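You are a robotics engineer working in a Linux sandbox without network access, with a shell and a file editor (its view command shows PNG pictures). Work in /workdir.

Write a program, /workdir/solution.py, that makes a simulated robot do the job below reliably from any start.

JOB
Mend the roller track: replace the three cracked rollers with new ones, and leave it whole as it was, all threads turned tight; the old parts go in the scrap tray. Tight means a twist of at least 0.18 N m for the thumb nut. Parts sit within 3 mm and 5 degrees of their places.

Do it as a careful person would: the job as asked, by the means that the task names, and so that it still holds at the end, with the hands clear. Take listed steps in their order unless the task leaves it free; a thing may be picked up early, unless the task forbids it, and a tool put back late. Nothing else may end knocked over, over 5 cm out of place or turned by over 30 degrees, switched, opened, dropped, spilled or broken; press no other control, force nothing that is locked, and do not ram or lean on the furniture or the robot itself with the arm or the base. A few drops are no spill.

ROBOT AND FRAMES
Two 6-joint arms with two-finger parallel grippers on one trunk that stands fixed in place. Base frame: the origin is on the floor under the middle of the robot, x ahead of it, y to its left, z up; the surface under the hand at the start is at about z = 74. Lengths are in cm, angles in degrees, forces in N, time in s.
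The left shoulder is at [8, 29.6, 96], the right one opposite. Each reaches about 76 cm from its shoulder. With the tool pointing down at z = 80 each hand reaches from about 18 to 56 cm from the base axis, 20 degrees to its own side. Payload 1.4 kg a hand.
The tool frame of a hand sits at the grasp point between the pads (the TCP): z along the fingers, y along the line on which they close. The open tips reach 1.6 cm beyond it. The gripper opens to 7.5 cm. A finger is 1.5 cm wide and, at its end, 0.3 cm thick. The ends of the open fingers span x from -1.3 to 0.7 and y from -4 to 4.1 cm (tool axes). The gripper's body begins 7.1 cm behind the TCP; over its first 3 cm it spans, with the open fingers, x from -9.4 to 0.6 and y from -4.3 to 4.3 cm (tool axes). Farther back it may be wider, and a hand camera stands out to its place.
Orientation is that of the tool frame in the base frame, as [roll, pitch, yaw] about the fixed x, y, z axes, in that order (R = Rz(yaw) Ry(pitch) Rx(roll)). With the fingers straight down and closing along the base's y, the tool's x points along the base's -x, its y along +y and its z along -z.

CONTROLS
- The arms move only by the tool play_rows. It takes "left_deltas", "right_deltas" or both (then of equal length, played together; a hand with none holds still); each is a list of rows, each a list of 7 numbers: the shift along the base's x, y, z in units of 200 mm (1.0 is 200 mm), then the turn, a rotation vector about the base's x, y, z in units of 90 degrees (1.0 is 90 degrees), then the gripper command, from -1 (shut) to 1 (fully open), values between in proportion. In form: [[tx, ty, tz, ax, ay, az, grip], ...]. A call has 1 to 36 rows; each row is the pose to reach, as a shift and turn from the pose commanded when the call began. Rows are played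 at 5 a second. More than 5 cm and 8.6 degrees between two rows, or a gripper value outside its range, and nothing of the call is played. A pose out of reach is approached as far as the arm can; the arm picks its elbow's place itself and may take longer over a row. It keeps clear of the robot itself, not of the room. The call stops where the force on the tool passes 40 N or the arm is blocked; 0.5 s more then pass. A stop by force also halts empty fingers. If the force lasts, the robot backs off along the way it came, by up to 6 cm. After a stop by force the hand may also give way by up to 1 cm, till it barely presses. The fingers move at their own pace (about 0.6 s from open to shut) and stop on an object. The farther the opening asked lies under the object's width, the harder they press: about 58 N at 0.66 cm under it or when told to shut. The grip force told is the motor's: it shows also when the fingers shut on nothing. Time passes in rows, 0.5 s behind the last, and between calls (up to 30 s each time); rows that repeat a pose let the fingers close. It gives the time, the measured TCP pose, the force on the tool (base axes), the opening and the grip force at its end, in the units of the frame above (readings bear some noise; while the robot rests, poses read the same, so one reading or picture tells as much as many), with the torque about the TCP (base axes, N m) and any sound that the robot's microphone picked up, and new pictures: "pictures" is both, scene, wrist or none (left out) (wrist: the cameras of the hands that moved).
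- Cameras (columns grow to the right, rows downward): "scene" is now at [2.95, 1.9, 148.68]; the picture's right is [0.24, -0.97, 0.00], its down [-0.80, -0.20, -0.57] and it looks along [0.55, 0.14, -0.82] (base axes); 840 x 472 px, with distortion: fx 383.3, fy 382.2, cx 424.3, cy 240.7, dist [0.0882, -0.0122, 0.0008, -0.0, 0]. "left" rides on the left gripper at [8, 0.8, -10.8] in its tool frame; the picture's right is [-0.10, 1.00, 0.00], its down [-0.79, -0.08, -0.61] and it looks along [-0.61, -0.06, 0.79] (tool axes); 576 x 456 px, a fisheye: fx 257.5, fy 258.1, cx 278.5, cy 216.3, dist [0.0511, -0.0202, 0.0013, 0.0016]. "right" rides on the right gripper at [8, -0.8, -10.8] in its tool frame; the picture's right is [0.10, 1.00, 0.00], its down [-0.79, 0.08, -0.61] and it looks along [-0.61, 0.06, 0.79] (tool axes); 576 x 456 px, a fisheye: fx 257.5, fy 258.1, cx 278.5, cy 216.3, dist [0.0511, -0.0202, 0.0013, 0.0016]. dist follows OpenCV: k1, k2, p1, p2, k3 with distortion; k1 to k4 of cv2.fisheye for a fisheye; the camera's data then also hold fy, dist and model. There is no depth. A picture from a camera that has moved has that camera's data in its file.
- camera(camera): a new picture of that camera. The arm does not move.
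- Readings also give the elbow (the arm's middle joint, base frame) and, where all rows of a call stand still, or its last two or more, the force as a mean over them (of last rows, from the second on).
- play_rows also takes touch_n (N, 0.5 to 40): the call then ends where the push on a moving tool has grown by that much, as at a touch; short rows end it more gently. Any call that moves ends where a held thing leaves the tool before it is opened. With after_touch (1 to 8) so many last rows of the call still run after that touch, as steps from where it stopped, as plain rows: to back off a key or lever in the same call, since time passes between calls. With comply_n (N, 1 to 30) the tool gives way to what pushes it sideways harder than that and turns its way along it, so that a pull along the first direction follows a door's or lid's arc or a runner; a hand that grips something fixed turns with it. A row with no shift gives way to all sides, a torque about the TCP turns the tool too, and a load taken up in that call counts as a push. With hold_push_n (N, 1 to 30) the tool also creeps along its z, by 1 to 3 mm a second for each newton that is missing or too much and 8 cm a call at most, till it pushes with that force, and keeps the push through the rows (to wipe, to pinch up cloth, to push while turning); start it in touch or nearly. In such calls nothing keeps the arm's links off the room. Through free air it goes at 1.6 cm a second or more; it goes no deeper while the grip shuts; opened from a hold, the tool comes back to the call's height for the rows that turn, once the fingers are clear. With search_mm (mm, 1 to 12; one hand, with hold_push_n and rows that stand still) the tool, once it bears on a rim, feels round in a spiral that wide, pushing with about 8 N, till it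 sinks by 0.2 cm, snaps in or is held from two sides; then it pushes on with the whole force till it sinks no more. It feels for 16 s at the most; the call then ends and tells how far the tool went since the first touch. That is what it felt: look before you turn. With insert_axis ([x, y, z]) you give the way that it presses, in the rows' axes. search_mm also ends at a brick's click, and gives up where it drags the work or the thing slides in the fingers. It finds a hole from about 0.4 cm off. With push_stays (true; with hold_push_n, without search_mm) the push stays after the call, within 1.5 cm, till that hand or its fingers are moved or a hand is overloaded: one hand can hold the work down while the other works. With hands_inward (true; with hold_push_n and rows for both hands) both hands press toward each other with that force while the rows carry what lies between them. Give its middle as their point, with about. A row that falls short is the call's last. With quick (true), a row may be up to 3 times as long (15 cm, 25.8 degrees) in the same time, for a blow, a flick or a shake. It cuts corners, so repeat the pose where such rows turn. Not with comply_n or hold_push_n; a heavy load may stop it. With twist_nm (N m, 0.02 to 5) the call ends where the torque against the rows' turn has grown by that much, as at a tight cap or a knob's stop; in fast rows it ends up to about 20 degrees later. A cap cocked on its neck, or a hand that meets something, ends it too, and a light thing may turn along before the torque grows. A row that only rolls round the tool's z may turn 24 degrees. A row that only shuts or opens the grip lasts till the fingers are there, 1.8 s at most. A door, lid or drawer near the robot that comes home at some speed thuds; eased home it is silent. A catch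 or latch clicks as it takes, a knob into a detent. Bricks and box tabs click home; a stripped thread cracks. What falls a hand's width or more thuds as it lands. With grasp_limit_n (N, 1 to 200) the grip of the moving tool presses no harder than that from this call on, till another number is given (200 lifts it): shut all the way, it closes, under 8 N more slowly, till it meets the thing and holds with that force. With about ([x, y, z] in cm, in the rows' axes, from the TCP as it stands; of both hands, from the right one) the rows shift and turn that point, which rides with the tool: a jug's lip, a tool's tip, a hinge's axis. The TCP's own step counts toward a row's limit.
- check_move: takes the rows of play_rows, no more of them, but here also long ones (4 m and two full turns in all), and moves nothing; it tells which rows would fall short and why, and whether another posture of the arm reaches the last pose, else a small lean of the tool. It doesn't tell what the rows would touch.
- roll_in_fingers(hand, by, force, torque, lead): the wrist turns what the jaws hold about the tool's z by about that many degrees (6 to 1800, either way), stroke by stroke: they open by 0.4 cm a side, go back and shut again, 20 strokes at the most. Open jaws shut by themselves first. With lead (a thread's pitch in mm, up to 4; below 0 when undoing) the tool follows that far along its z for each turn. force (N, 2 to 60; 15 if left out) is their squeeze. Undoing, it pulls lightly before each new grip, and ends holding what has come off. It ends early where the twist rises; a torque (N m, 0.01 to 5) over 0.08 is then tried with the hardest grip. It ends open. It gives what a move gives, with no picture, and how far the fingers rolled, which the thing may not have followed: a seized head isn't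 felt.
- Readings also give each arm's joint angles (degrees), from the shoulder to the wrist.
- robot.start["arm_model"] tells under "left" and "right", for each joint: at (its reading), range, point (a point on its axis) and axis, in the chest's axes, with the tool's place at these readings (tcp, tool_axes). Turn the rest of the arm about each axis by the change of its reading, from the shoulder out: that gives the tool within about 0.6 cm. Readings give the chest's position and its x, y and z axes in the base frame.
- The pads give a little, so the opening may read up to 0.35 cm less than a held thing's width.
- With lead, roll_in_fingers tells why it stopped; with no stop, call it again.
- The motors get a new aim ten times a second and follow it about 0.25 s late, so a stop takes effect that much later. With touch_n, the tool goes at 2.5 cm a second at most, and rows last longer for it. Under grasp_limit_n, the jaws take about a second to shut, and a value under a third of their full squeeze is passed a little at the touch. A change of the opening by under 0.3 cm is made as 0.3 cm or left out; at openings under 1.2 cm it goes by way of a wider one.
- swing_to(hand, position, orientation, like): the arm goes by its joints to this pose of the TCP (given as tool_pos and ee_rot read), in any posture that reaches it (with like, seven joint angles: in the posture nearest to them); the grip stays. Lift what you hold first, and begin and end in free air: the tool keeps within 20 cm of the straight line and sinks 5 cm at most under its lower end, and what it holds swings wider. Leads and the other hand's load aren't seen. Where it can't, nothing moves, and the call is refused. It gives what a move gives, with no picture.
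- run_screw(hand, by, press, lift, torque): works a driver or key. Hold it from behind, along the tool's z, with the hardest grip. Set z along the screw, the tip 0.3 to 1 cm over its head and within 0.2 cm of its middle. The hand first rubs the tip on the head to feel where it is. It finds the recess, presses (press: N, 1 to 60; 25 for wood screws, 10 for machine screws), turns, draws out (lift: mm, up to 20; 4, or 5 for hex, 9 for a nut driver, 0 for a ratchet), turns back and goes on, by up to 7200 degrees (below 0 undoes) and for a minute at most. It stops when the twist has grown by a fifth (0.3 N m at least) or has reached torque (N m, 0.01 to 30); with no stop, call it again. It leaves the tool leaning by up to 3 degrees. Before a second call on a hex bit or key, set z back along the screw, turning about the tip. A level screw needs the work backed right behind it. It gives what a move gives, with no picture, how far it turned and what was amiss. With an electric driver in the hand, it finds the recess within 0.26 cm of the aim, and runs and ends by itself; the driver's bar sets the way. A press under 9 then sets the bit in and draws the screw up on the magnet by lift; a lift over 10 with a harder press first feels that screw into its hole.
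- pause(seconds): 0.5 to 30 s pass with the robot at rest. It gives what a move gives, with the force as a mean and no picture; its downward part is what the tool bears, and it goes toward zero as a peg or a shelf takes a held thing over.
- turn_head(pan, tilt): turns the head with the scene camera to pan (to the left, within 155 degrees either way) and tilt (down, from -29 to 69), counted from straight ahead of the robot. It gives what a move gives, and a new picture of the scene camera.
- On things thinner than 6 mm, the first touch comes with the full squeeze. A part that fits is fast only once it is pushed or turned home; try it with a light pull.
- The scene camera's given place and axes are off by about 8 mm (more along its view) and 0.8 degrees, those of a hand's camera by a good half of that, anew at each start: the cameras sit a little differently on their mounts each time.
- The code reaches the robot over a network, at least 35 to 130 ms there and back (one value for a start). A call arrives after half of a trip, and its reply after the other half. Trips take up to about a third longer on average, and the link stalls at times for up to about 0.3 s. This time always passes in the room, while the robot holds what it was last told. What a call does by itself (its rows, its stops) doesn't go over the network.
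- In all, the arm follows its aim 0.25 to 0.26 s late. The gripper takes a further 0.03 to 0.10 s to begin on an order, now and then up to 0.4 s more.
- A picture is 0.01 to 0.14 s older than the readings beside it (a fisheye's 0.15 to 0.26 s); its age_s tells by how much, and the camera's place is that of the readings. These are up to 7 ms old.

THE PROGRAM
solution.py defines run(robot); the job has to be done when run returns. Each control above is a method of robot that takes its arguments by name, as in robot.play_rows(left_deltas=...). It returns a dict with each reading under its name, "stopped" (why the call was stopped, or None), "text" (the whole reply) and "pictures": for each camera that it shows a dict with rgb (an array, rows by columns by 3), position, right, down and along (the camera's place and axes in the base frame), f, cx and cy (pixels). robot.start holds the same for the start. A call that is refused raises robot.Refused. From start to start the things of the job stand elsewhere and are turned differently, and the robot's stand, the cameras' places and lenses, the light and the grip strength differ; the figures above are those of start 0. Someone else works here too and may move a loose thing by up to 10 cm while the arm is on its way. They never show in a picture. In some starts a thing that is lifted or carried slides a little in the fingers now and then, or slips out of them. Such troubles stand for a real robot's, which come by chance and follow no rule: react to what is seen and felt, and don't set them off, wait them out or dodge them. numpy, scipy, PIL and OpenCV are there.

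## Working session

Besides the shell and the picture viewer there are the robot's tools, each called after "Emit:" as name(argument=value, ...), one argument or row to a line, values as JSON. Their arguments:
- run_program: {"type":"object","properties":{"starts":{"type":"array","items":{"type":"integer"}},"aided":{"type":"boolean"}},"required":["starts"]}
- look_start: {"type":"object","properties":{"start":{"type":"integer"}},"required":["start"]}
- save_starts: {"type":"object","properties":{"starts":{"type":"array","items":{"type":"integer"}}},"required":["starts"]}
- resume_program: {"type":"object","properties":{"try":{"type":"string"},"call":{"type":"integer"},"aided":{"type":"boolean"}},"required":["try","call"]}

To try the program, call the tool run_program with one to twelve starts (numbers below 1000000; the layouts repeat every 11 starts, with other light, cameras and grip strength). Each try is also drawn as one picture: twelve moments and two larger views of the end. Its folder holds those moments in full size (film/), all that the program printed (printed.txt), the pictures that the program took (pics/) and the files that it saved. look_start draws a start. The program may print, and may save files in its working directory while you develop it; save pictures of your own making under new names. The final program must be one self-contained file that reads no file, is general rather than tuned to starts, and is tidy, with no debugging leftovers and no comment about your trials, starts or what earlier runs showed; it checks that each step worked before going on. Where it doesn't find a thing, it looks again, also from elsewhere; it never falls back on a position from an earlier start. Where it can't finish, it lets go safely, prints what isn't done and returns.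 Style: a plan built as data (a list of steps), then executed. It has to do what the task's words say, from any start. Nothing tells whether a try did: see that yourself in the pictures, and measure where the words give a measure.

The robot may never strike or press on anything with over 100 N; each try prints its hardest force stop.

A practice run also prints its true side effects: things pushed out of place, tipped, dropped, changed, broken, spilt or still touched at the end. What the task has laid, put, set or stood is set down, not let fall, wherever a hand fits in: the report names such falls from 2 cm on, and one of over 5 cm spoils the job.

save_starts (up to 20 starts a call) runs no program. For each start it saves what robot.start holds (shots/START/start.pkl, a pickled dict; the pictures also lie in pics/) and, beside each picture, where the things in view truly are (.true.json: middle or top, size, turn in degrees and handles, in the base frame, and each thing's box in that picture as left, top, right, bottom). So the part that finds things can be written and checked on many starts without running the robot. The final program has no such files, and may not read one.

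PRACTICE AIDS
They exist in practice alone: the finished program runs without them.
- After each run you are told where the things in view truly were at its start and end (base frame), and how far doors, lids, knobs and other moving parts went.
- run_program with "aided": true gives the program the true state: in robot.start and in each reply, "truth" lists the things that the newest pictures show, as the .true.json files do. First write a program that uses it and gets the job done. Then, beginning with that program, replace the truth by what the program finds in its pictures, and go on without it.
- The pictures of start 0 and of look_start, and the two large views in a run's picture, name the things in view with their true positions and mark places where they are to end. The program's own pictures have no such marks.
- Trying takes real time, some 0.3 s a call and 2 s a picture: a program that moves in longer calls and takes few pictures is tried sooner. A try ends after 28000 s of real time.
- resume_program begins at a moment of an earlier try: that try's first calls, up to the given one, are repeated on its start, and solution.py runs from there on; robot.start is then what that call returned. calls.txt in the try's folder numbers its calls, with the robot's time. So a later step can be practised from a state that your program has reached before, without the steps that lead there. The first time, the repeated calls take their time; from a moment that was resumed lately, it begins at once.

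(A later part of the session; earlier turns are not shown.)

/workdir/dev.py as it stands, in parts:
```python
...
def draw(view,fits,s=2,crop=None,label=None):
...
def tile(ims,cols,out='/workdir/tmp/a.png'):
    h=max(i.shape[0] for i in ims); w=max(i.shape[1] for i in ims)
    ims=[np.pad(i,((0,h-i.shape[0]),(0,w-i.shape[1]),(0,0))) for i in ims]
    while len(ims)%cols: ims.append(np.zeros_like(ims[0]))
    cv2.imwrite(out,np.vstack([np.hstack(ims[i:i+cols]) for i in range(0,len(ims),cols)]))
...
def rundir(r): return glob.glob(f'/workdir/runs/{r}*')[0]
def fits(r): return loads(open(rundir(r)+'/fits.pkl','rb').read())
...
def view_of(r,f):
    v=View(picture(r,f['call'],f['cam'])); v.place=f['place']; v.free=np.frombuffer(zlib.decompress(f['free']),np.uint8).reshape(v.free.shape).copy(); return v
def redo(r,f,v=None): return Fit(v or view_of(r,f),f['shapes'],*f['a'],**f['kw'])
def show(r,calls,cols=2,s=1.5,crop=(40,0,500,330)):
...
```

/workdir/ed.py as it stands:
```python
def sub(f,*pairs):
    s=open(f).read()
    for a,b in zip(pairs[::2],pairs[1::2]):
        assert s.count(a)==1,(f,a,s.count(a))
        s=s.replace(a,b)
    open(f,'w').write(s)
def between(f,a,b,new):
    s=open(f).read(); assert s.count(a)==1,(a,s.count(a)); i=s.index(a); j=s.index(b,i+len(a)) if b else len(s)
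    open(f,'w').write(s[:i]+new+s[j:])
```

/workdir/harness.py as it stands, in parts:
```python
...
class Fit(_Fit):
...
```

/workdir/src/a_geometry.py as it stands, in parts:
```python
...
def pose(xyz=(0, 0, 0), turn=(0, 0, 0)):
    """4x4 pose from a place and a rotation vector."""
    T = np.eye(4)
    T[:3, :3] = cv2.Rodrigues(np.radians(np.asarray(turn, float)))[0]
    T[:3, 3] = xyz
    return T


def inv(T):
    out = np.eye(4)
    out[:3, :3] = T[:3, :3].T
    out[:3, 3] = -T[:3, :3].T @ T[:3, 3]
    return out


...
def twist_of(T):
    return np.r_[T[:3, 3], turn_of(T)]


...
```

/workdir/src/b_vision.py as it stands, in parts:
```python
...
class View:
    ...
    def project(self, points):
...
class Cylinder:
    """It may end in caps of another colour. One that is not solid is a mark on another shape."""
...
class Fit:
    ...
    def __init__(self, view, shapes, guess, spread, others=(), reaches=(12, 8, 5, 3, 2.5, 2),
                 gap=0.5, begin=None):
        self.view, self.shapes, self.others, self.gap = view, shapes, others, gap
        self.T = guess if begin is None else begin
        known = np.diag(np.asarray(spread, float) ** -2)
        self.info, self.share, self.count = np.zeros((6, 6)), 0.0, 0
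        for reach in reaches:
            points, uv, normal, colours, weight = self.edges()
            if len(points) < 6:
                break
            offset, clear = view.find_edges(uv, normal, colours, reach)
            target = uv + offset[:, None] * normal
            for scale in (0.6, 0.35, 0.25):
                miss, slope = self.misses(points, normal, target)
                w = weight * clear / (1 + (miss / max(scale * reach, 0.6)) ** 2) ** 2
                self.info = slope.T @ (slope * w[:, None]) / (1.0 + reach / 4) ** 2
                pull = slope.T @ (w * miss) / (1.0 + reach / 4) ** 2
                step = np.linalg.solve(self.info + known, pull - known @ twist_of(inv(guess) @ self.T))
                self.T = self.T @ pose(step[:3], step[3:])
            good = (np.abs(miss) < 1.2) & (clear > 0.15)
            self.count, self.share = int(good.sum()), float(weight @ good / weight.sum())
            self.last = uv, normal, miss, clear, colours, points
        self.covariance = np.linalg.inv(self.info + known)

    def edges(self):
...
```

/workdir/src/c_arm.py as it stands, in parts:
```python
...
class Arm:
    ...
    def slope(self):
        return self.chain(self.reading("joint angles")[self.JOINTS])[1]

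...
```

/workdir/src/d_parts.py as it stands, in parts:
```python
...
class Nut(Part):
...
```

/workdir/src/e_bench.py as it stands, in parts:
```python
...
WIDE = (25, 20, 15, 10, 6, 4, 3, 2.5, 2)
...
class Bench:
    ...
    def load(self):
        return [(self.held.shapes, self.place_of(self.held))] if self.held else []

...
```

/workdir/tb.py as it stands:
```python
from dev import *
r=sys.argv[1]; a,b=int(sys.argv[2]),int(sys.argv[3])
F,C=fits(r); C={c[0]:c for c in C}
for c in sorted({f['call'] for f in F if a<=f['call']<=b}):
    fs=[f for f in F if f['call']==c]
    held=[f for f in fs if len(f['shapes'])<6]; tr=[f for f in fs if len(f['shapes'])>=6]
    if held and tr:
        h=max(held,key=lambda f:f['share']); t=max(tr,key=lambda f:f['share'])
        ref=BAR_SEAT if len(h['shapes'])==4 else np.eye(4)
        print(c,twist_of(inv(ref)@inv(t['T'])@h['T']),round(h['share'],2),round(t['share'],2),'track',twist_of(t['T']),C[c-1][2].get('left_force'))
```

```bash
cd /workdir; grep -h -E "bar bias|bar rubbed|bar pressed|bar down" runs/021_start{3,4,5,6,7,8,9,10,11,12,14}/log.txt | cut -c1-140; grep -h -E "nut rubbed|nut turned|tight after|twists" runs/021_start*/log.txt | cut -c1-140
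```

```text
[119 296s] bar bias [-0.02 -0.07  0.07] 1.81
[338 663s] bar rubbed [-0.1  -0.03  2.33] [-0.1  0.4 -0.2]
[340 666s] bar pressed [-0.09  0.04  1.96  0.01  0.49 -0.24] [ 0.4  0.  -1.5]
[344 672s] bar down 0 [ 0.06 -0.1   0.15 -0.17 -0.38 -0.18] [-1.3  0.3  2.5]
[119 298s] bar bias [-0.13  0.03  0.01] 1.74
[337 664s] bar rubbed [-0.06  0.06  2.44] [ 0.1 -1.4 -0.8]
[339 666s] bar pressed [-0.02  0.11  2.02  0.03  0.35 -0.05] [ 0.1  0.1 -0.3]
[343 673s] bar down 0 [ 0.15 -0.87  0.12 -0.39 -0.49 -0.17] [ 0.2 -1.5  1.7]
[123 303s] bar bias [-0.11 -0.18  0.06] 1.78
[358 714s] bar rubbed [-0.04  0.03  2.62] [-1.2  0.3 -0.1]
[360 716s] bar pressed [-0.04  0.07  2.05  0.21  0.39  0.11] [ 0.2  0.2 -1.1]
[372 736s] bar down -0.8 [ 0.2  -0.65  0.1  -0.24 -0.45 -0.13] [ 1.5 -0.3  1.5]
[125 297s] bar bias [-0.07 -0.16  0.02] 1.8
[397 754s] bar rubbed [-0.02  0.05  2.38] [ 2.1 -0.5 -1. ]
[399 756s] bar pressed [-0.04  0.14  1.99 -0.22  0.15 -0.18] [ 0.1  0.4 -1. ]
[403 763s] bar down 0 [ 0.13  0.5   0.03  0.   -0.61 -0.02] [0.2 0.  1.4]
[123 294s] bar bias [-0.09  0.17  0.09] 1.84
[365 704s] bar rubbed [-0.12 -0.02  2.37] [-0.7  0.6 -1.2]
[367 707s] bar pressed [-0.02  0.03  1.98 -0.12  0.4  -0.06] [ 2.4 -2.1 -0.3]
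[371 713s] bar down 0 [ 0.12  0.03  0.21 -0.28 -0.27 -0.09] [-0.4 -0.1  1.8]
[121 292s] bar bias [-0.13 -0.03 -0.1 ] 1.65
[351 663s] bar rubbed [-0.18  0.05  2.47] [ 0.2  0.7 -1.3]
[353 665s] bar pressed [-0.15  0.07  2.51 -0.07  0.41 -0.11] [-0.8  0.9  0.1]
[358 678s] bar rubbed [-0.06  0.01  2.43] [-0.7  0.6 -1.2]
[360 681s] bar pressed [-0.01  0.04  2.01 -0.13  0.23 -0.09] [ 0.7  0.9 -0.6]
[364 687s] bar down 0 [ 0.13  0.   -0.21  0.21 -0.27  0.03] [ 0.5  0.  -1. ]
[121 293s] bar bias [-0.1  -0.23 -0.06] 1.8
[338 647s] bar rubbed [0.02 0.02 2.36] [ 0.9  0.3 -1.7]
[340 649s] bar pressed [ 0.    0.06  2.02 -0.06  0.29  0.05] [ 0.9 -0.5 -1.1]
[348 662s] bar down 0.8 [ 0.17  0.43  0.16 -0.21 -0.34  0.02] [-0.2  1.   2.8]
[123 296s] bar bias [-0.11  0.03  0.01] 1.77
[349 668s] bar rubbed [-0.    0.11  2.6 ] [-1.   0.6 -0.9]
[351 670s] bar pressed [-0.02  0.11  2.01  0.35  0.16  0.02] [ 0.3 -0.1 -1.5]
[355 676s] bar down 0 [ 0.07 -0.84  0.15 -0.58 -0.7  -0.24] [ 0.  -1.5  1.5]
[125 301s] bar bias [-0.09 -0.14  0.02] 1.81
[367 704s] bar rubbed [-0.17  0.09  2.4 ] [-1.8  1.  -1.4]
[369 707s] bar pressed [-0.05  0.13  1.96  0.24  0.19  0.05] [-0.6  0.  -0.7]
[373 713s] bar down 0 [ 0.02 -0.87  0.12  0.1  -0.43 -0.25] [-0.5  0.3  0.6]
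[121 300s] bar bias [-0.09  0.25  0.02] 2.02
[349 683s] bar rubbed [-0.05 -0.06  2.47] [ 0.6  0.5 -0.8]
[351 685s] bar pressed [-0.02 -0.04  2.04 -0.22  0.18 -0.3 ] [ 0.5  0.4 -2. ]
[355 692s] bar down 0 [ 0.17  0.05  0.12 -0.27 -0.72 -0.21] [-0.4 -0.5  0.6]
[119 295s] bar bias [-0.    0.02  0.04] 1.92
[342 666s] bar rubbed [-0.1 -0.   2.5] [-0.3 -0.1 -0.9]
[344 668s] bar pressed [-0.13  0.03  2.11 -0.01  0.46 -0.09] [ 0.9  0.1 -1.5]
[364 700s] bar down -1.5 [ 0.02  0.4   0.11 -0.22 -0.05 -0.39] [0.2 0.6 2.1]
[393 746s] nut rubbed [0.01 0.23 0.56] [-0.6  0.  -1. ]
[394 751s] nut turned [-0.02 -0.26  0.7 ] [ 0.4 -1.5  1.5]
[473 947s] twists [-0.01  0.    0.01 -0.01 -0.01  0.04  0.05  0.03 -0.01  0.   -0.01 -0.03 -0.05  0.   -0.03]
[503 1008s] twists [0.28 0.22 0.24 0.26 0.33 0.25 0.23 0.26 0.24 0.36 0.37 0.49]
[503 1008s] tight after 15 0.02
[400 761s] nut rubbed [-0.08  0.06  0.65] [-2.2  0.8 -0.4]
[401 766s] nut turned [-0.06  0.04  0.37] [-1.8 -0.9 -0.1]
[447 858s] twists [0.02 0.06 0.07 0.03 0.08 0.03 0.06 0.03 0.04 0.03 0.02 0.05 0.04 0.01 0.06]
[503 984s] twists [ 0.03  0.04  0.02  0.09  0.02  0.02  0.04  0.03  0.02  0.06  0.05  0.03  0.04 -0.02 -0.02]
[529 1049s] twists [0.23 0.2  0.28 0.33 0.4  0.41]
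[529 1049s] tight after 16 0.02
[377 732s] nut rubbed [-0.13  0.13  0.68] [-0.9  0.2 -0.8]
[378 737s] nut turned [-0.03  0.05  0.63] [ 4.6 -3.   2. ]
[404 779s] twists [ 0.01 -0.01  0.01  0.01  0.03  0.    0.   -0.02  0.04  0.03 -0.01  0.05  0.05  0.02  0.03]
[485 1002s] twists [0.2  0.24 0.27 0.31 0.34 0.4  0.29 0.22 0.14 0.25 0.36 0.43]
[485 1002s] tight after 15 0.02
[556 1082s] nut rubbed [ 0.04 -0.08  0.8 ] [0.  0.2 0.7]
[557 1087s] nut turned [ 0.15 -0.03  0.51] [-0.1 -0.1  0.9]
[641 1312s] twists [0.22 0.2  0.29 0.32 0.33 0.32 0.2  0.28 0.19 0.27 0.48 0.5 ]
[641 1312s] tight after 15 0.02
[391 748s] nut rubbed [-0.07  0.17  0.72] [0.  0.1 0.8]
[392 753s] nut turned [-0.03  0.18  0.56] [-1.9 -0.7  0.9]
[481 988s] twists [0.17 0.2  0.25 0.29 0.26 0.19 0.21 0.07 0.14 0.21 0.43 0.47]
[481 988s] tight after 15 0.02
[378 743s] nut rubbed [-0.08 -0.07  0.65] [-0.4  0.9  1.1]
[379 748s] nut turned [-0.02 -0.03  0.49] [ 0.9 -2.9  3.1]
[408 788s] twists [0.05 0.02 0.03 0.06 0.03 0.03 0.05 0.06 0.06 0.03 0.02 0.01 0.08 0.05 0.07]
[467 921s] twists [ 0.04  0.06  0.02  0.03 -0.01  0.01  0.03  0.04  0.03  0.08  0.02  0.05  0.06  0.01  0.06]
[507 1002s] twists [0.05 0.03 0.05 0.04 0.06 0.05 0.04 0.04 0.   0.04 0.02 0.06 0.08 0.04 0.03]
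[532 1062s] twists [0.2  0.27 0.23 0.34 0.31 0.34 0.42 0.48]
[532 1062s] tight after 16 0.02
[367 716s] nut rubbed [-0.1   0.07  0.72] [-0.8  2.1 -0.3]
[368 721s] nut turned [0.01 0.04 0.5 ] [ 4.1 -3.2  1.7]
[452 928s] twists [ 0.   -0.02  0.    0.    0.05  0.05 -0.03 -0.01  0.01  0.01  0.02  0.01  0.06 -0.02  0.03]
[476 983s] twists [0.25 0.17 0.28 0.09 0.24 0.2  0.28 0.34 0.47]
[476 983s] tight after 15 0.02
[401 794s] nut rubbed [-0.08  0.13  0.45] [-1.4  1.4 -1. ]
[402 799s] nut turned [-0.08 -0.16  0.48] [-1.2 -0.2  1. ]
[481 1026s] twists [0.21 0.25 0.29 0.37 0.34 0.37 0.48]
[481 1026s] tight after 15 0.02
[427 804s] nut rubbed [-0.13 -0.    0.63] [-0.9  0.2  1. ]
[428 809s] nut turned [-0.05 -0.09  0.78] [-0.9 -1.5  2.6]
[509 1036s] twists [0.2  0.33 0.3  0.34 0.34 0.49]
[509 1036s] tight after 15 0.02
[416 813s] nut rubbed [-0.18 -0.1   0.66] [-0.7  0.7  0.7]
[417 818s] nut turned [-0.12  0.04  0.62] [ 2.6 -3.1  1.9]
[497 1045s] twists [0.23 0.28 0.31 0.28 0.36 0.39 0.42]
[497 1045s] tight after 15 0.02
[388 728s] nut rubbed [-0.1   0.08  0.71] [-0.5  0.3 -0.4]
[389 733s] nut turned [-0.09  0.05  0.55] [-1.3  0.   1.6]
[470 928s] twists [ 0.03  0.08  0.03  0.02  0.04 -0.02  0.01  0.01  0.03  0.03  0.08  0.01  0.01  0.05 -0.05]
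[489 973s] twists [0.29 0.32 0.37 0.33 0.43 0.41]
[489 973s] tight after 15 0.02
[370 701s] nut rubbed [-0.15 -0.08  0.65] [-0.1 -0.4 -0.3]
[371 705s] nut turned [-0.02  0.02  0.59] [ 0.8 -1.   2.5]
[459 938s] twists [0.25 0.27 0.23 0.25 0.23 0.11 0.12 0.23 0.31 0.41 0.47]
[459 938s] tight after 15 0.02
```

```bash
cd /workdir; python -c "
from dev import *
show('021_start13',[287,290,378,388,396,402,504,526],2,1.2)"; python tb.py 021_start13 385 412; sed -n '/^\[376 /,/^\[402 /p' runs/021_start13/log.txt
```

```text
395 [-0.18  0.44  3.85  3.76  0.55 -0.75] 0.64 0.91 track [53.44 13.6  73.75 -2.46  1.56 11.59] [-1.2, 0.3, -1.8]
397 [-0.22 -0.06  3.1   0.06  0.04  0.12] 0.63 0.9 track [53.49 13.58 73.76 -2.64  1.58 11.5 ] [0.1, -0.4, -0.9]
399 [-0.1  -0.09  3.2   0.46  0.13 -0.07] 0.65 0.9 track [53.5  13.57 73.76 -2.67  1.51 11.52] [0.5, -0.5, -1.5]
402 [-0.11 -0.12  2.92  0.11 -0.12 -0.17] 0.63 0.88 track [53.47 13.61 73.68 -2.65  1.68 11.53] [-0.8, 0.1, 1.4]
404 [-0.07 -0.02  3.52  0.04 -0.09  0.08] 0.65 0.89 track [53.46 13.58 73.75 -2.66  1.63 11.58] [0.1, -0.5, -1.4]
406 [-0.07 -0.01  3.37 -0.01  0.09 -0.05] 0.61 0.91 track [53.47 13.54 73.76 -2.62  1.57 11.41] [-0.9, 0.1, -1.4]
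408 [-0.09 -0.1   3.13  0.06  0.22 -0.03] 0.64 0.9 track [53.49 13.57 73.77 -2.68  1.53 11.49] [1.0, -0.6, -1.2]
412 [-0.09 -0.1   2.93 -0.18 -0.37 -0.12] 0.62 0.9 track [53.49 13.62 73.67 -2.69  1.63 11.59] [-0.6, 0.7, 1.9]
[376 729s] spot guide bar [(0.97, 239, array([32.4,  8.7, 75.2]))] 1
[389 750s] take guide bar [-0.01  0.   -0.04  0.02 -0.05  0.07]
[393 752s] slid guide bar [ 0.24  0.01  0.02 -0.05 -0.35 -0.12]
[400 770s] bar rubbed [-0.01  0.07  2.86] [ 0.3 -0.4  0.1]
[402 772s] bar pressed [-0.04 -0.05  2.86  0.11 -0.12 -0.17] [-0.8  0.1  1.4]
```

View /workdir/tmp/a.png

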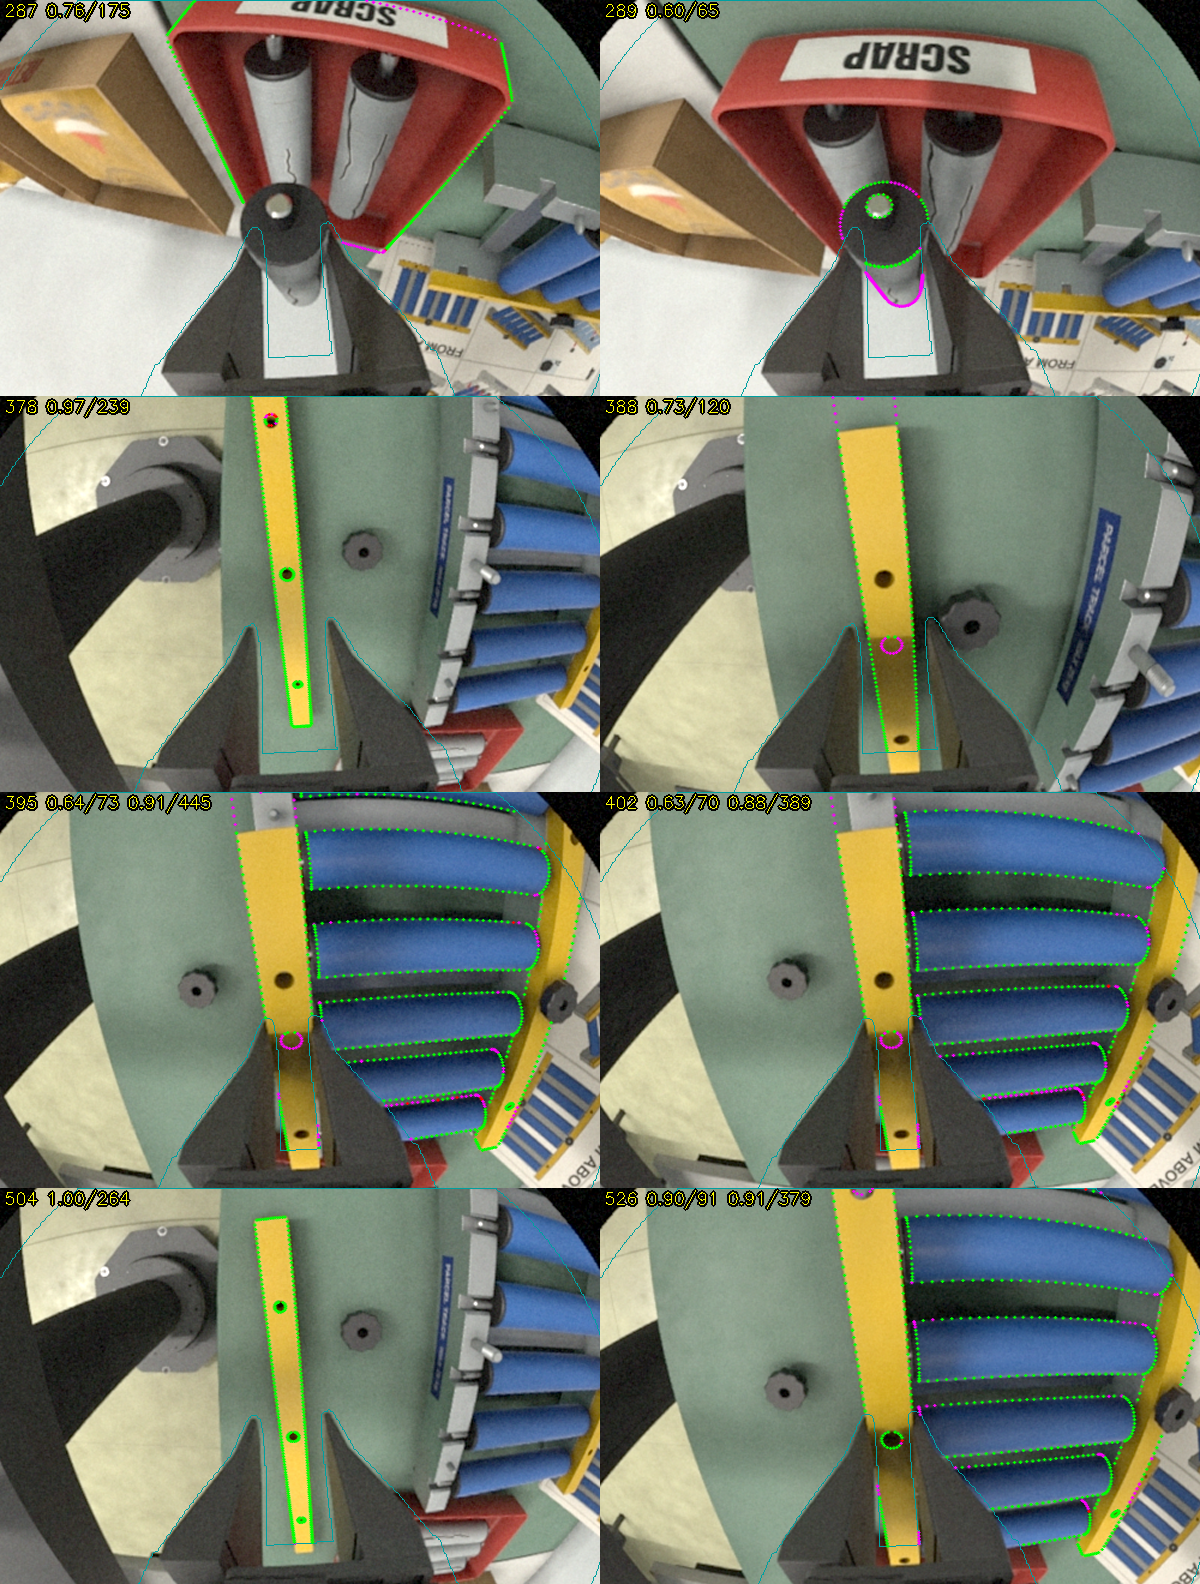

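```bash
cd /workdir; python - <<'E'
from ed import *
sub('src/b_vision.py','''            self.count, self.share = int(good.sum()), float(weight @ good / weight.sum())
''','''            self.count, self.share = int(good.sum()), float(weight @ good / weight.sum())
            telling = weight[:, None] * slope[:, :2] ** 2
            self.firm = float((good @ telling / (telling.sum(0) + 1e-9)).min())
''','self.info, self.share, self.count = np.zeros((6, 6)), 0.0, 0','self.info, self.share, self.firm, self.count = np.zeros((6, 6)), 0.0, 0.0, 0')
E
cat > t4.py <<'E'
from dev import *
out=[]
for r in sys.argv[2:]:
    F,C=fits(r); by={}
    for f in F:
        sh=f['shapes']
        if len(sh)>=6 or f['cam']!='left': continue
        kind={4:'bar',1:'tray'}.get(len(sh)) or {'black':'nut'}.get(sh[0].colour,sh[0].colour)
        sp=np.array(f['a'][1]); mode='held' if len(f['a'])==2 else 'sits' if len(f['a'])==4 else 'loose'
        k=(f['call'],kind,mode,tuple(np.round(f['a'][0][:3,3])) if mode=='sits' else 0)
        if k not in by or f['share']>by[k]['share']: by[k]=f
    last=None
    for k,f in sorted(by.items()):
        if k[0]!=last: v=view_of(r,f); last=k[0]
        q=redo(r,f,v); off=np.abs(twist_of(inv(f['a'][0])@q.T))
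        out.append((r,k[0],k[1],k[2],q.share,q.firm,q.count,off))
pickle.dump(out,open(sys.argv[1],'wb'))
E
(python t4.py tmp/f0.pkl 021_start{3,4,5,6,7,8} & python t4.py tmp/f1.pkl 021_start{9,10,11,12,13,14}; wait)
python - <<'E'
import pickle,numpy as np
np.set_printoptions(precision=2,suppress=True,linewidth=200)
o=pickle.load(open('/workdir/tmp/f0.pkl','rb'))+pickle.load(open('/workdir/tmp/f1.pkl','rb'))
for k in sorted({(x[2],x[3]) for x in o}):
    s=[x for x in o if (x[2],x[3])==k]
    print(k,len(s),'share',np.percentile([x[4] for x in s],[0,2,10,50]),'firm',np.percentile([x[5] for x in s],[0,2,10,50]))
    print('    ',[(x[0][9:],x[1],round(x[4],2),round(x[5],2)) for x in sorted(s,key=lambda x:x[5])[:9]])
E
grep -h "sits guide" runs/021_start*/log.txt | awk '{print $7,$9}' | tr '\n' ';'; echo; grep -h "sits .* roller" runs/021_start*/log.txt | awk '{print $9}' | sort -n | tail -8;  grep -h "sits .* roller" runs/021_start*/log.txt | awk '{print $7}' | sort -n | head -8
```

```text
('bar', 'held') 200 share [0.6  0.61 0.63 0.8 ] firm [0.11 0.16 0.24 0.53]
     [('5', 372, 0.68, 0.11), ('13', 528, 0.65, 0.13), ('4', 343, 0.63, 0.14), ('11', 121, 0.69, 0.15), ('13', 530, 0.66, 0.16), ('13', 475, 0.61, 0.19), ('13', 421, 0.6, 0.19), ('13', 418, 0.61, 0.19), ('4', 341, 0.66, 0.19)]
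('bar', 'loose') 99 share [0.61 0.7  0.78 0.99] firm [0.   0.16 0.35 0.92]
     [('13', 382, 0.7, 0.0), ('6', 352, 0.74, 0.1), ('13', 494, 0.64, 0.16), ('13', 384, 0.74, 0.17), ('13', 388, 0.73, 0.19), ('13', 391, 0.61, 0.19), ('6', 346, 0.73, 0.22), ('13', 380, 0.72, 0.25), ('6', 348, 0.74, 0.26)]
('bar', 'sits') 36 share [0.94 0.94 0.97 1.  ] firm [0.32 0.44 0.74 1.  ]
     [('6', 407, 0.94, 0.32), ('11', 111, 0.94, 0.48), ('12', 359, 0.96, 0.55), ('4', 107, 0.98, 0.73), ('8', 107, 0.98, 0.75), ('4', 347, 0.96, 0.78), ('5', 376, 0.99, 0.95), ('9', 109, 0.99, 0.98), ('5', 107, 0.99, 0.99)]
('blue', 'held') 282 share [0.38 0.42 0.51 0.78] firm [0.1  0.22 0.36 0.71]
     [('13', 196, 0.38, 0.1), ('3', 185, 0.41, 0.14), ('3', 242, 0.44, 0.18), ('3', 313, 0.39, 0.19), ('7', 262, 0.41, 0.21), ('12', 321, 0.42, 0.21), ('7', 333, 0.47, 0.22), ('7', 199, 0.44, 0.23), ('9', 251, 0.41, 0.23)]
('blue', 'loose') 223 share [0.66 0.69 0.72 0.79] firm [0.59 0.6  0.65 0.73]
     [('11', 313, 0.7, 0.59), ('6', 233, 0.69, 0.6), ('13', 173, 0.76, 0.6), ('12', 231, 0.7, 0.6), ('3', 166, 0.69, 0.6), ('3', 164, 0.66, 0.61), ('13', 175, 0.7, 0.61), ('3', 168, 0.67, 0.61), ('7', 313, 0.71, 0.62)]
('blue', 'sits') 132 share [0.81 0.86 0.89 0.93] firm [0.76 0.78 0.81 0.88]
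     [('6', 375, 0.85, 0.76), ('7', 266, 0.86, 0.78), ('13', 496, 0.86, 0.78), ('7', 337, 0.89, 0.79), ('9', 317, 0.81, 0.79), ('7', 339, 0.86, 0.79), ('13', 265, 0.9, 0.8), ('3', 246, 0.9, 0.8), ('9', 317, 0.9, 0.8)]
('nut', 'held') 105 share [0.55 0.62 0.66 0.72] firm [0.51 0.54 0.6  0.68]
     [('9', 367, 0.58, 0.51), ('6', 419, 0.68, 0.52), ('6', 422, 0.55, 0.54), ('6', 426, 0.62, 0.55), ('6', 106, 0.65, 0.55), ('7', 82, 0.63, 0.58), ('11', 98, 0.64, 0.59), ('9', 102, 0.67, 0.59), ('3', 377, 0.66, 0.59)]
('nut', 'loose') 90 share [0.11 0.49 0.6  0.77] firm [0.05 0.36 0.52 0.72]
     [('10', 365, 0.11, 0.05), ('3', 350, 0.65, 0.32), ('7', 385, 0.45, 0.38), ('10', 361, 0.68, 0.38), ('6', 417, 0.54, 0.45), ('11', 379, 0.67, 0.47), ('7', 383, 0.5, 0.48), ('5', 384, 0.51, 0.48), ('10', 382, 0.57, 0.48)]
('pale', 'held') 234 share [0.57 0.6  0.69 0.79] firm [0.48 0.57 0.65 0.78]
     [('13', 297, 0.58, 0.48), ('9', 279, 0.57, 0.49), ('9', 206, 0.65, 0.51), ('7', 217, 0.72, 0.56), ('14', 277, 0.6, 0.56), ('13', 323, 0.61, 0.57), ('10', 284, 0.57, 0.58), ('13', 289, 0.6, 0.59), ('11', 294, 0.59, 0.59)]
('pale', 'sits') 36 share [0.82 0.82 0.83 0.93] firm [0.71 0.72 0.74 0.88]
     [('7', 268, 0.82, 0.71), ('9', 257, 0.83, 0.73), ('12', 255, 0.83, 0.73), ('14', 255, 0.83, 0.74), ('11', 267, 0.84, 0.74), ('5', 275, 0.84, 0.75), ('3', 248, 0.84, 0.75), ('10', 258, 0.83, 0.75), ('8', 252, 0.84, 0.76)]
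('tray', 'loose') 40 share [0.66 0.66 0.74 0.81] firm [0.03 0.26 0.41 0.55]
     [('8', 154, 0.8, 0.03), ('7', 227, 0.67, 0.33), ('7', 164, 0.75, 0.39), ('12', 213, 0.79, 0.39), ('5', 172, 0.81, 0.41), ('12', 275, 0.79, 0.43), ('8', 276, 0.74, 0.45), ('3', 268, 0.73, 0.45), ('5', 297, 0.79, 0.45)]
1.0 0.18;1.0 0.28;1.0 0.16;0.94 0.09;1.0 0.1;1.0 0.07;1.0 0.2;0.96 0.23;1.0 0.1;1.0 0.3;0.99 0.29;1.0 0.01;1.0 0.22;0.99 0.24;1.0 0.07;1.0 0.2;1.0 0.21;1.0 0.13;0.98 0.19;0.96 0.17;1.0 0.13;0.99 0.18;0.99 0.22;1.0 0.16;0.99 0.04;0.94 0.14;1.0 0.13;0.99 0.33;0.98 0.4;1.0 0.04;0.98 0.2;1.0 0.16;1.0 0.02;0.99 0.11;1.0 0.18;1.0 0.14;
0.27
0.28
0.28
0.3
0.3
0.3
0.32
0.32
0.81
0.82
0.83
0.83
0.83
0.83
0.84
0.84
```

```bash
cd /workdir; cat >> dev.py <<'E'
def shows(items,cols=3,s=2,crop=(170,110,230,210),pick=lambda f:len(f['shapes'])<6):
    ims=[];cache={}
    for r,c in items:
        F=cache.setdefault(r,None) or fits(r)[0]; cache[r]=F
        c=min({f['call'] for f in F},key=lambda x:abs(x-c))
        f=max((f for f in F if f['call']==c and pick(f)),key=lambda f:f['share']); v=view_of(r,f); q=redo(r,f,v)
        ims.append(draw(v,[q],s,crop,f"{r[4:]} {c} {q.share:.2f} {q.firm:.2f}"))
    tile(ims,cols)
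E
python -c "
from dev import *
shows([('021_start'+a,b) for a,b in (('13',196),('3',185),('7',262),('7',385),('5',384),('3',350),('5',372),('11',121),('4',341))])"
```

```text
(no output)
```

View /workdir/tmp/a.png

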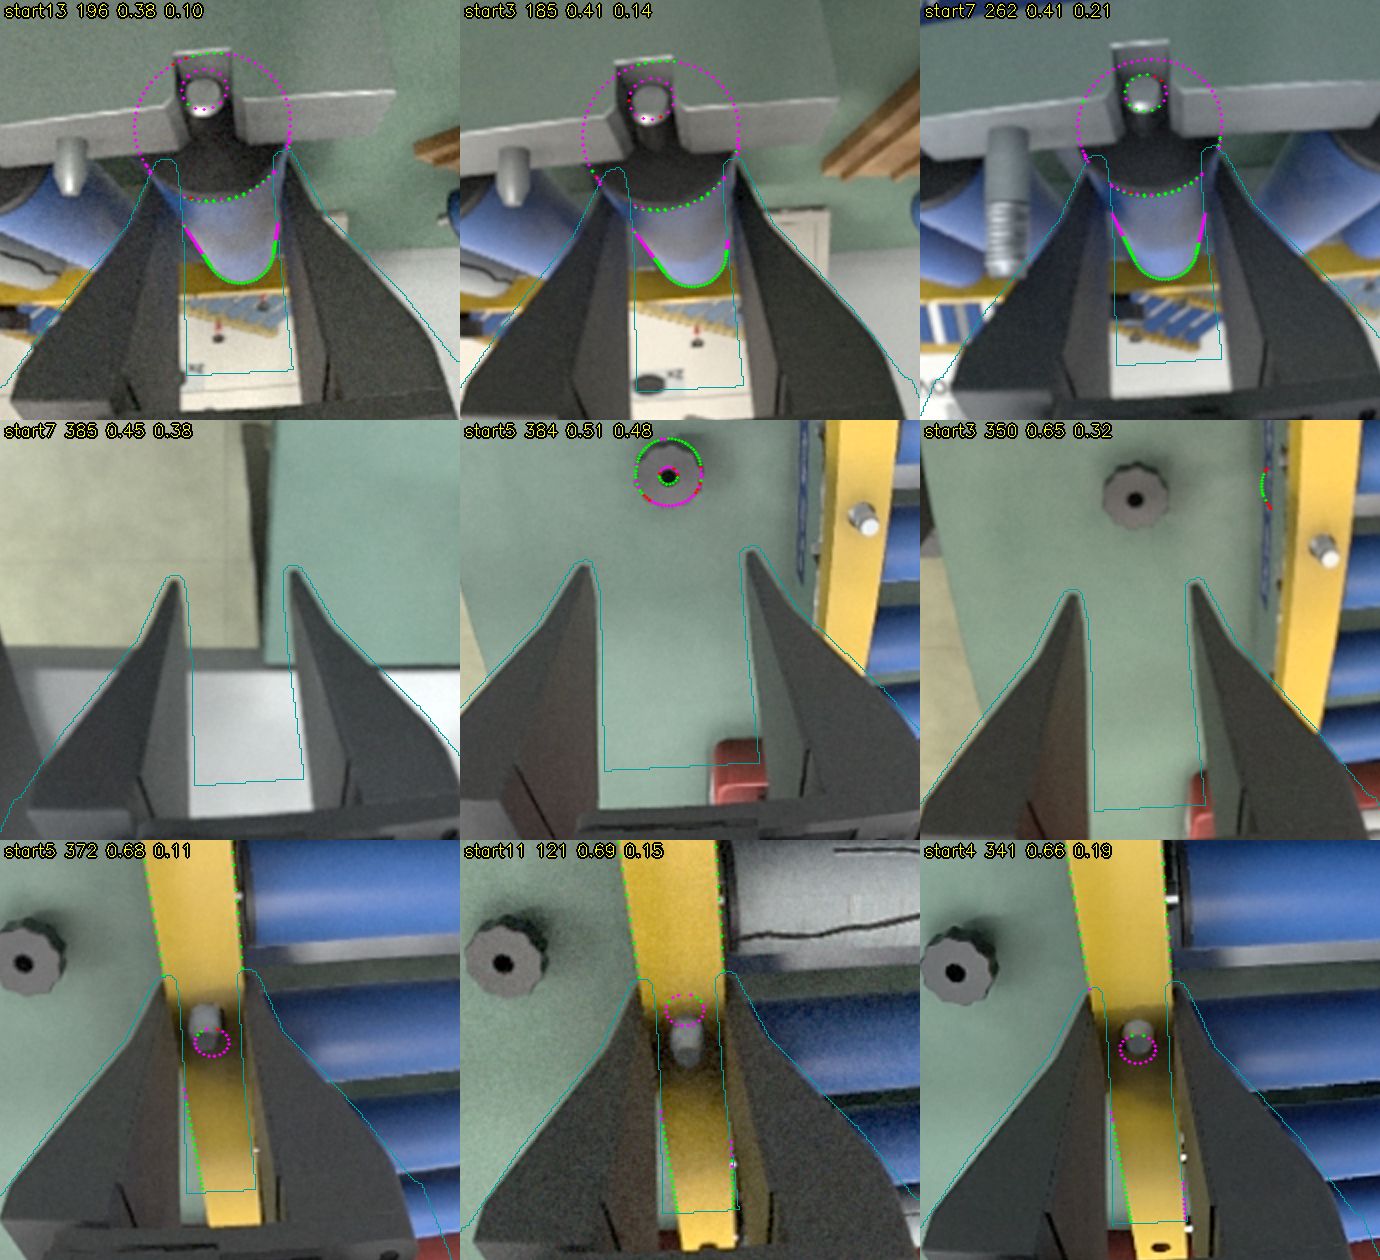

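```bash
cd /workdir; sed -n '/start the thumb/,/nut rubbed/p' runs/021_start7/log.txt;  sed -n '/start the thumb/,/nut rubbed/p' runs/021_start10/log.txt | cut -c1-170; python -c "
from dev import *
shows([('021_start'+a,b) for a,b in (('7',377),('7',383),('7',385),('7',387),('10',365),('10',382))],3,1.1,(80,0,400,330))"
```

```text
[375 718s] STEP start the thumb nut
[377 721s] spot thumb nut [] 0
[381 734s] spot thumb nut [] 0
[383 739s] spot thumb nut [] 0
[385 743s] spot thumb nut [] 0
[389 755s] spot thumb nut [] 0
[395 774s] spot thumb nut [(0.6, 50, array([40.2, 10.8, 74.7]))] 3
[403 785s] take thumb nut [-0.03  0.02  0.06  0.08  0.05 -0.09]
[407 788s] slid thumb nut [-0.04 -0.03 -0.04  0.04  0.09 -0.11]
[416 813s] nut rubbed [-0.18 -0.1   0.66] [-0.7  0.7  0.7]
[359 682s] STEP start the thumb nut
[361 685s] spot thumb nut [(0.58, 41, array([30. , 15.5, 81.8]))] 1
[365 690s] TROUBLE start the thumb nut the thumb nut is not where it was [('start_nut', 1234), ('take', 980), ('steer', 916), ('<lambda>', 980), ('see', 801)]
[370 699s] track in scene (0.9628674799379493, 716)
[370 699s] STEP start the thumb nut
[372 706s] spot thumb nut [(0.75, 68, array([38.5, 11.5, 74.7]))] 1
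[380 718s] take thumb nut [-0.09 -0.06  0.   -0.05  0.19  0.02]
[384 721s] slid thumb nut [-0.04 -0.02 -0.01  0.19 -0.02 -0.02]
[393 746s] nut rubbed [0.01 0.23 0.56] [-0.6  0.  -1. ]
```

View /workdir/tmp/a.png

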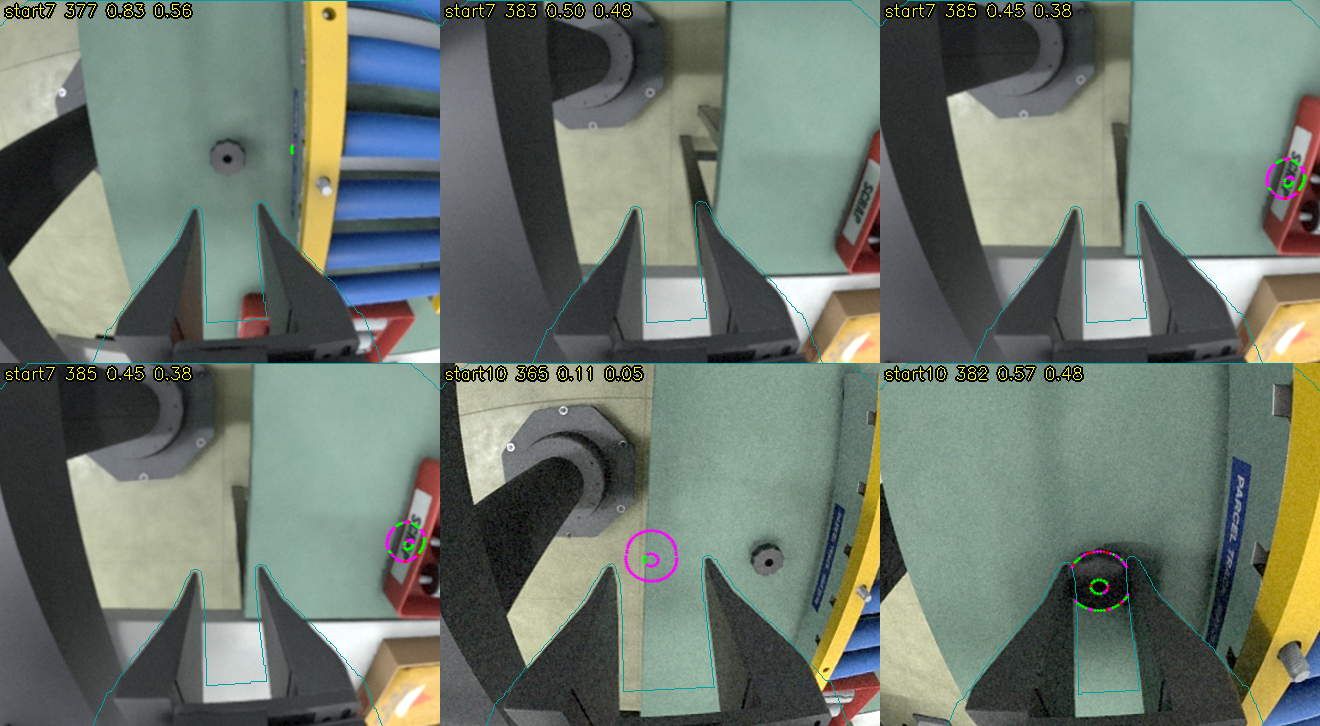

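```bash
cd /workdir; cat > t5.py <<'E'
from dev import *
ims=[]
for st in range(3,15):
    r=f'021_start{st}'; F,C=fits(r)
    c=int([l for l in open(rundir(r)+'/log.txt') if 'spot thumb' in l][0].split()[0][1:])
    f=[f for f in F if f['call']==c][0]; v=view_of(r,f); q=redo(r,f,v)
    u=v.project(q.T[:3,3]); ims.append(draw(v,[q],4,(int(u[0])-40,int(u[1])-35,80,70),f"{st} {c} {q.share:.2f} {q.count}"))
    print(st,c,f['a'][0][:3,3],q.T[:3,3])
tile(ims,4)
E
python t5.py
```

```text
3 350 [37.7  18.03 74.78] [37.76 17.93 74.78]
4 349 [38.16 11.13 74.83] [38.4  11.17 74.83]
5 378 [39.21 12.21 74.95] [39.15 12.27 74.94]
6 409 [38.73 13.2  74.93] [38.74 13.39 74.93]
7 377 [39.89 10.79 74.76] [40.23 10.89 74.76]
8 370 [38.83 12.52 75.  ] [38.8  12.44 75.  ]
9 354 [37.84 16.61 74.89] [37.96 16.7  74.89]
10 361 [38.59 11.36 74.98] [38.54 11.55 74.98]
11 379 [39.27 10.45 74.77] [39.5  10.37 74.77]
12 361 [39.6  18.26 74.79] [39.53 18.27 74.79]
13 536 [37.89 10.86 74.86] [37.67 10.62 74.86]
14 370 [37.61 17.21 74.77] [37.68 17.24 74.77]
```

View /workdir/tmp/a.png

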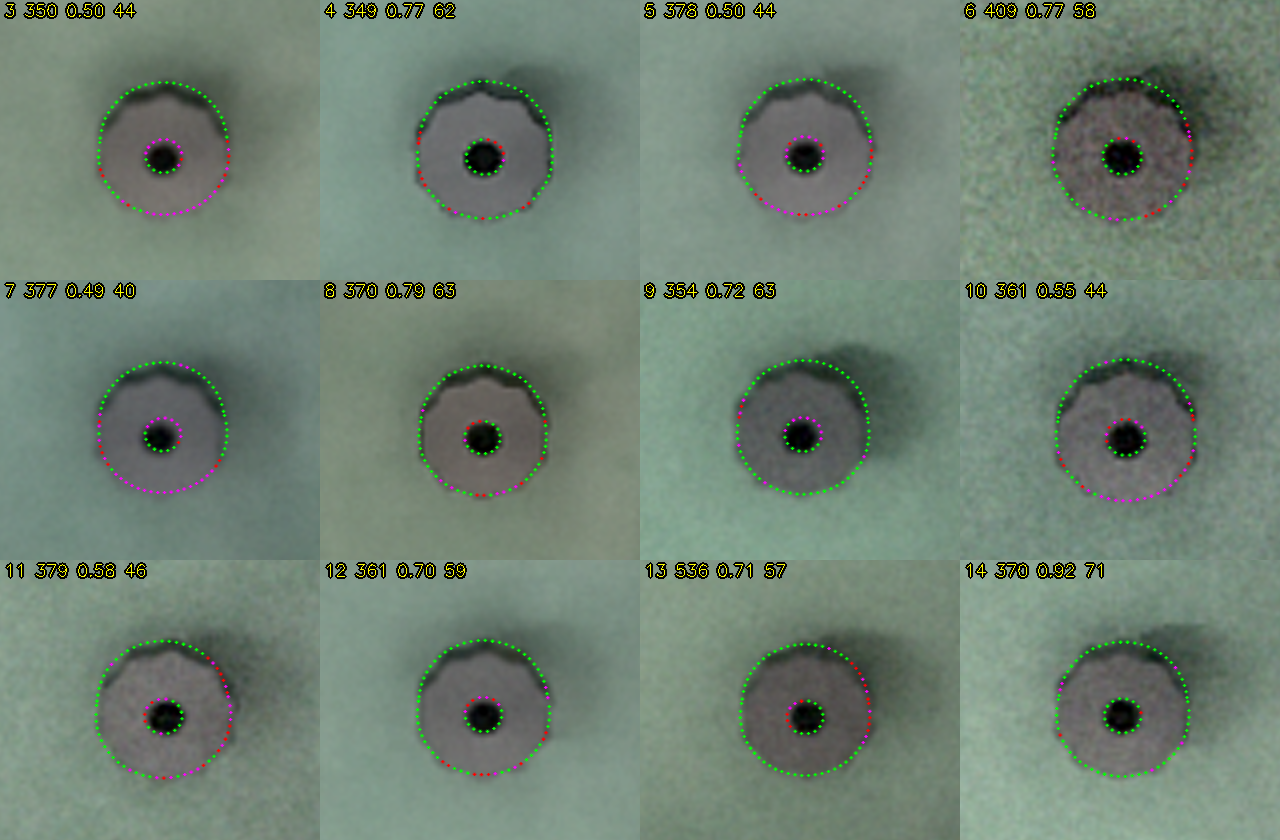

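```bash
cd /workdir; cat > t6.py <<'E'
from dev import *
rng=np.random.default_rng(0)
items=[]
for st in range(3,15):
    r=f'021_start{st}'; F,C=fits(r); by={}
    for f in F:
        if len(f['shapes'])==3 and f['shapes'][0].colour=='black' and f['call'] not in by: by[f['call']]=f
    for c,f in by.items():
        if st==7 and 378<c<394 or st==10 and c==365: continue
        items.append((st,c,f,view_of(r,f)))
print(len(items))
for K,rad,hole,w in ((0,1.4,0.39,3),(0,1.4,0.33,3),(100,1.4,0.33,3),(200,1.4,0.33,3),(200,1.4,0.31,3),(200,1.4,0.35,3),(200,1.43,0.33,3),(300,1.4,0.33,3)):
    sh=[Cylinder((0,0,0.35),2,rad,0.8,'drab'),Cylinder((0,0,-0.4),2,0.8,0.7),Cylinder((0,0,0.75),2,hole,0,'black',w,solid=False)]
    res={'loose':[],'held':[],'false':[]}
    for st,c,f,v in items:
        r,g,b=cv2.split(cv2.GaussianBlur(v.rgb,(0,0),0.7)); v.sharp['drab']=v.sharp['black']+K*(r+b-2*g)/(r+g+b+30)
        q=Fit(v,sh,*f['a'],**f['kw']); m='held' if len(f['a'])==2 else 'loose'; res[m].append(q.share)
        if m=='loose' and f['a'][0][2,3]<76 and c%2==0:
            for k in range(8):
                T=pose((*rng.uniform(-14,14,2),rng.choice([0,6])))@f['a'][0]
                p=Fit(v,sh,T,Nut.spread,(),WIDE[1:],0.3)
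                if p.count>25 and np.linalg.norm(v.project(p.T[:3,3])-v.project(q.T[:3,3]))>20: res['false'].append(p.share)
    print(K,rad,hole,w,'loose',np.percentile(res['loose'],[0,5,50]),'held',np.percentile(res['held'],[0,5,50]),'false',len(res['false']),np.sort(res['false'])[-5:])
E
python t6.py
```

```text
190
0 1.4 0.39 3 loose [0.   0.49 0.73] held [0.55 0.63 0.72] false 9 [0.4  0.41 0.41 0.43 0.44]
0 1.4 0.33 3 loose [0.   0.53 0.76] held [0.45 0.53 0.65] false 2 [0.39 0.61]
100 1.4 0.33 3 loose [0.   0.54 0.82] held [0.46 0.52 0.66] false 6 [0.39 0.4  0.44 0.46 0.51]
200 1.4 0.33 3 loose [0.   0.52 0.79] held [0.47 0.53 0.66] false 10 [0.46 0.46 0.5  0.54 0.64]
200 1.4 0.31 3 loose [0.   0.5  0.74] held [0.44 0.53 0.65] false 8 [0.42 0.44 0.45 0.45 0.48]
200 1.4 0.35 3 loose [0.   0.55 0.83] held [0.49 0.58 0.71] false 12 [0.4  0.43 0.47 0.5  0.66]
200 1.43 0.33 3 loose [0.   0.51 0.76] held [0.43 0.51 0.61] false 7 [0.32 0.4  0.45 0.46 0.46]
300 1.4 0.33 3 loose [0.   0.55 0.74] held [0.46 0.54 0.65] false 9 [0.38 0.4  0.45 0.55 0.69]
```

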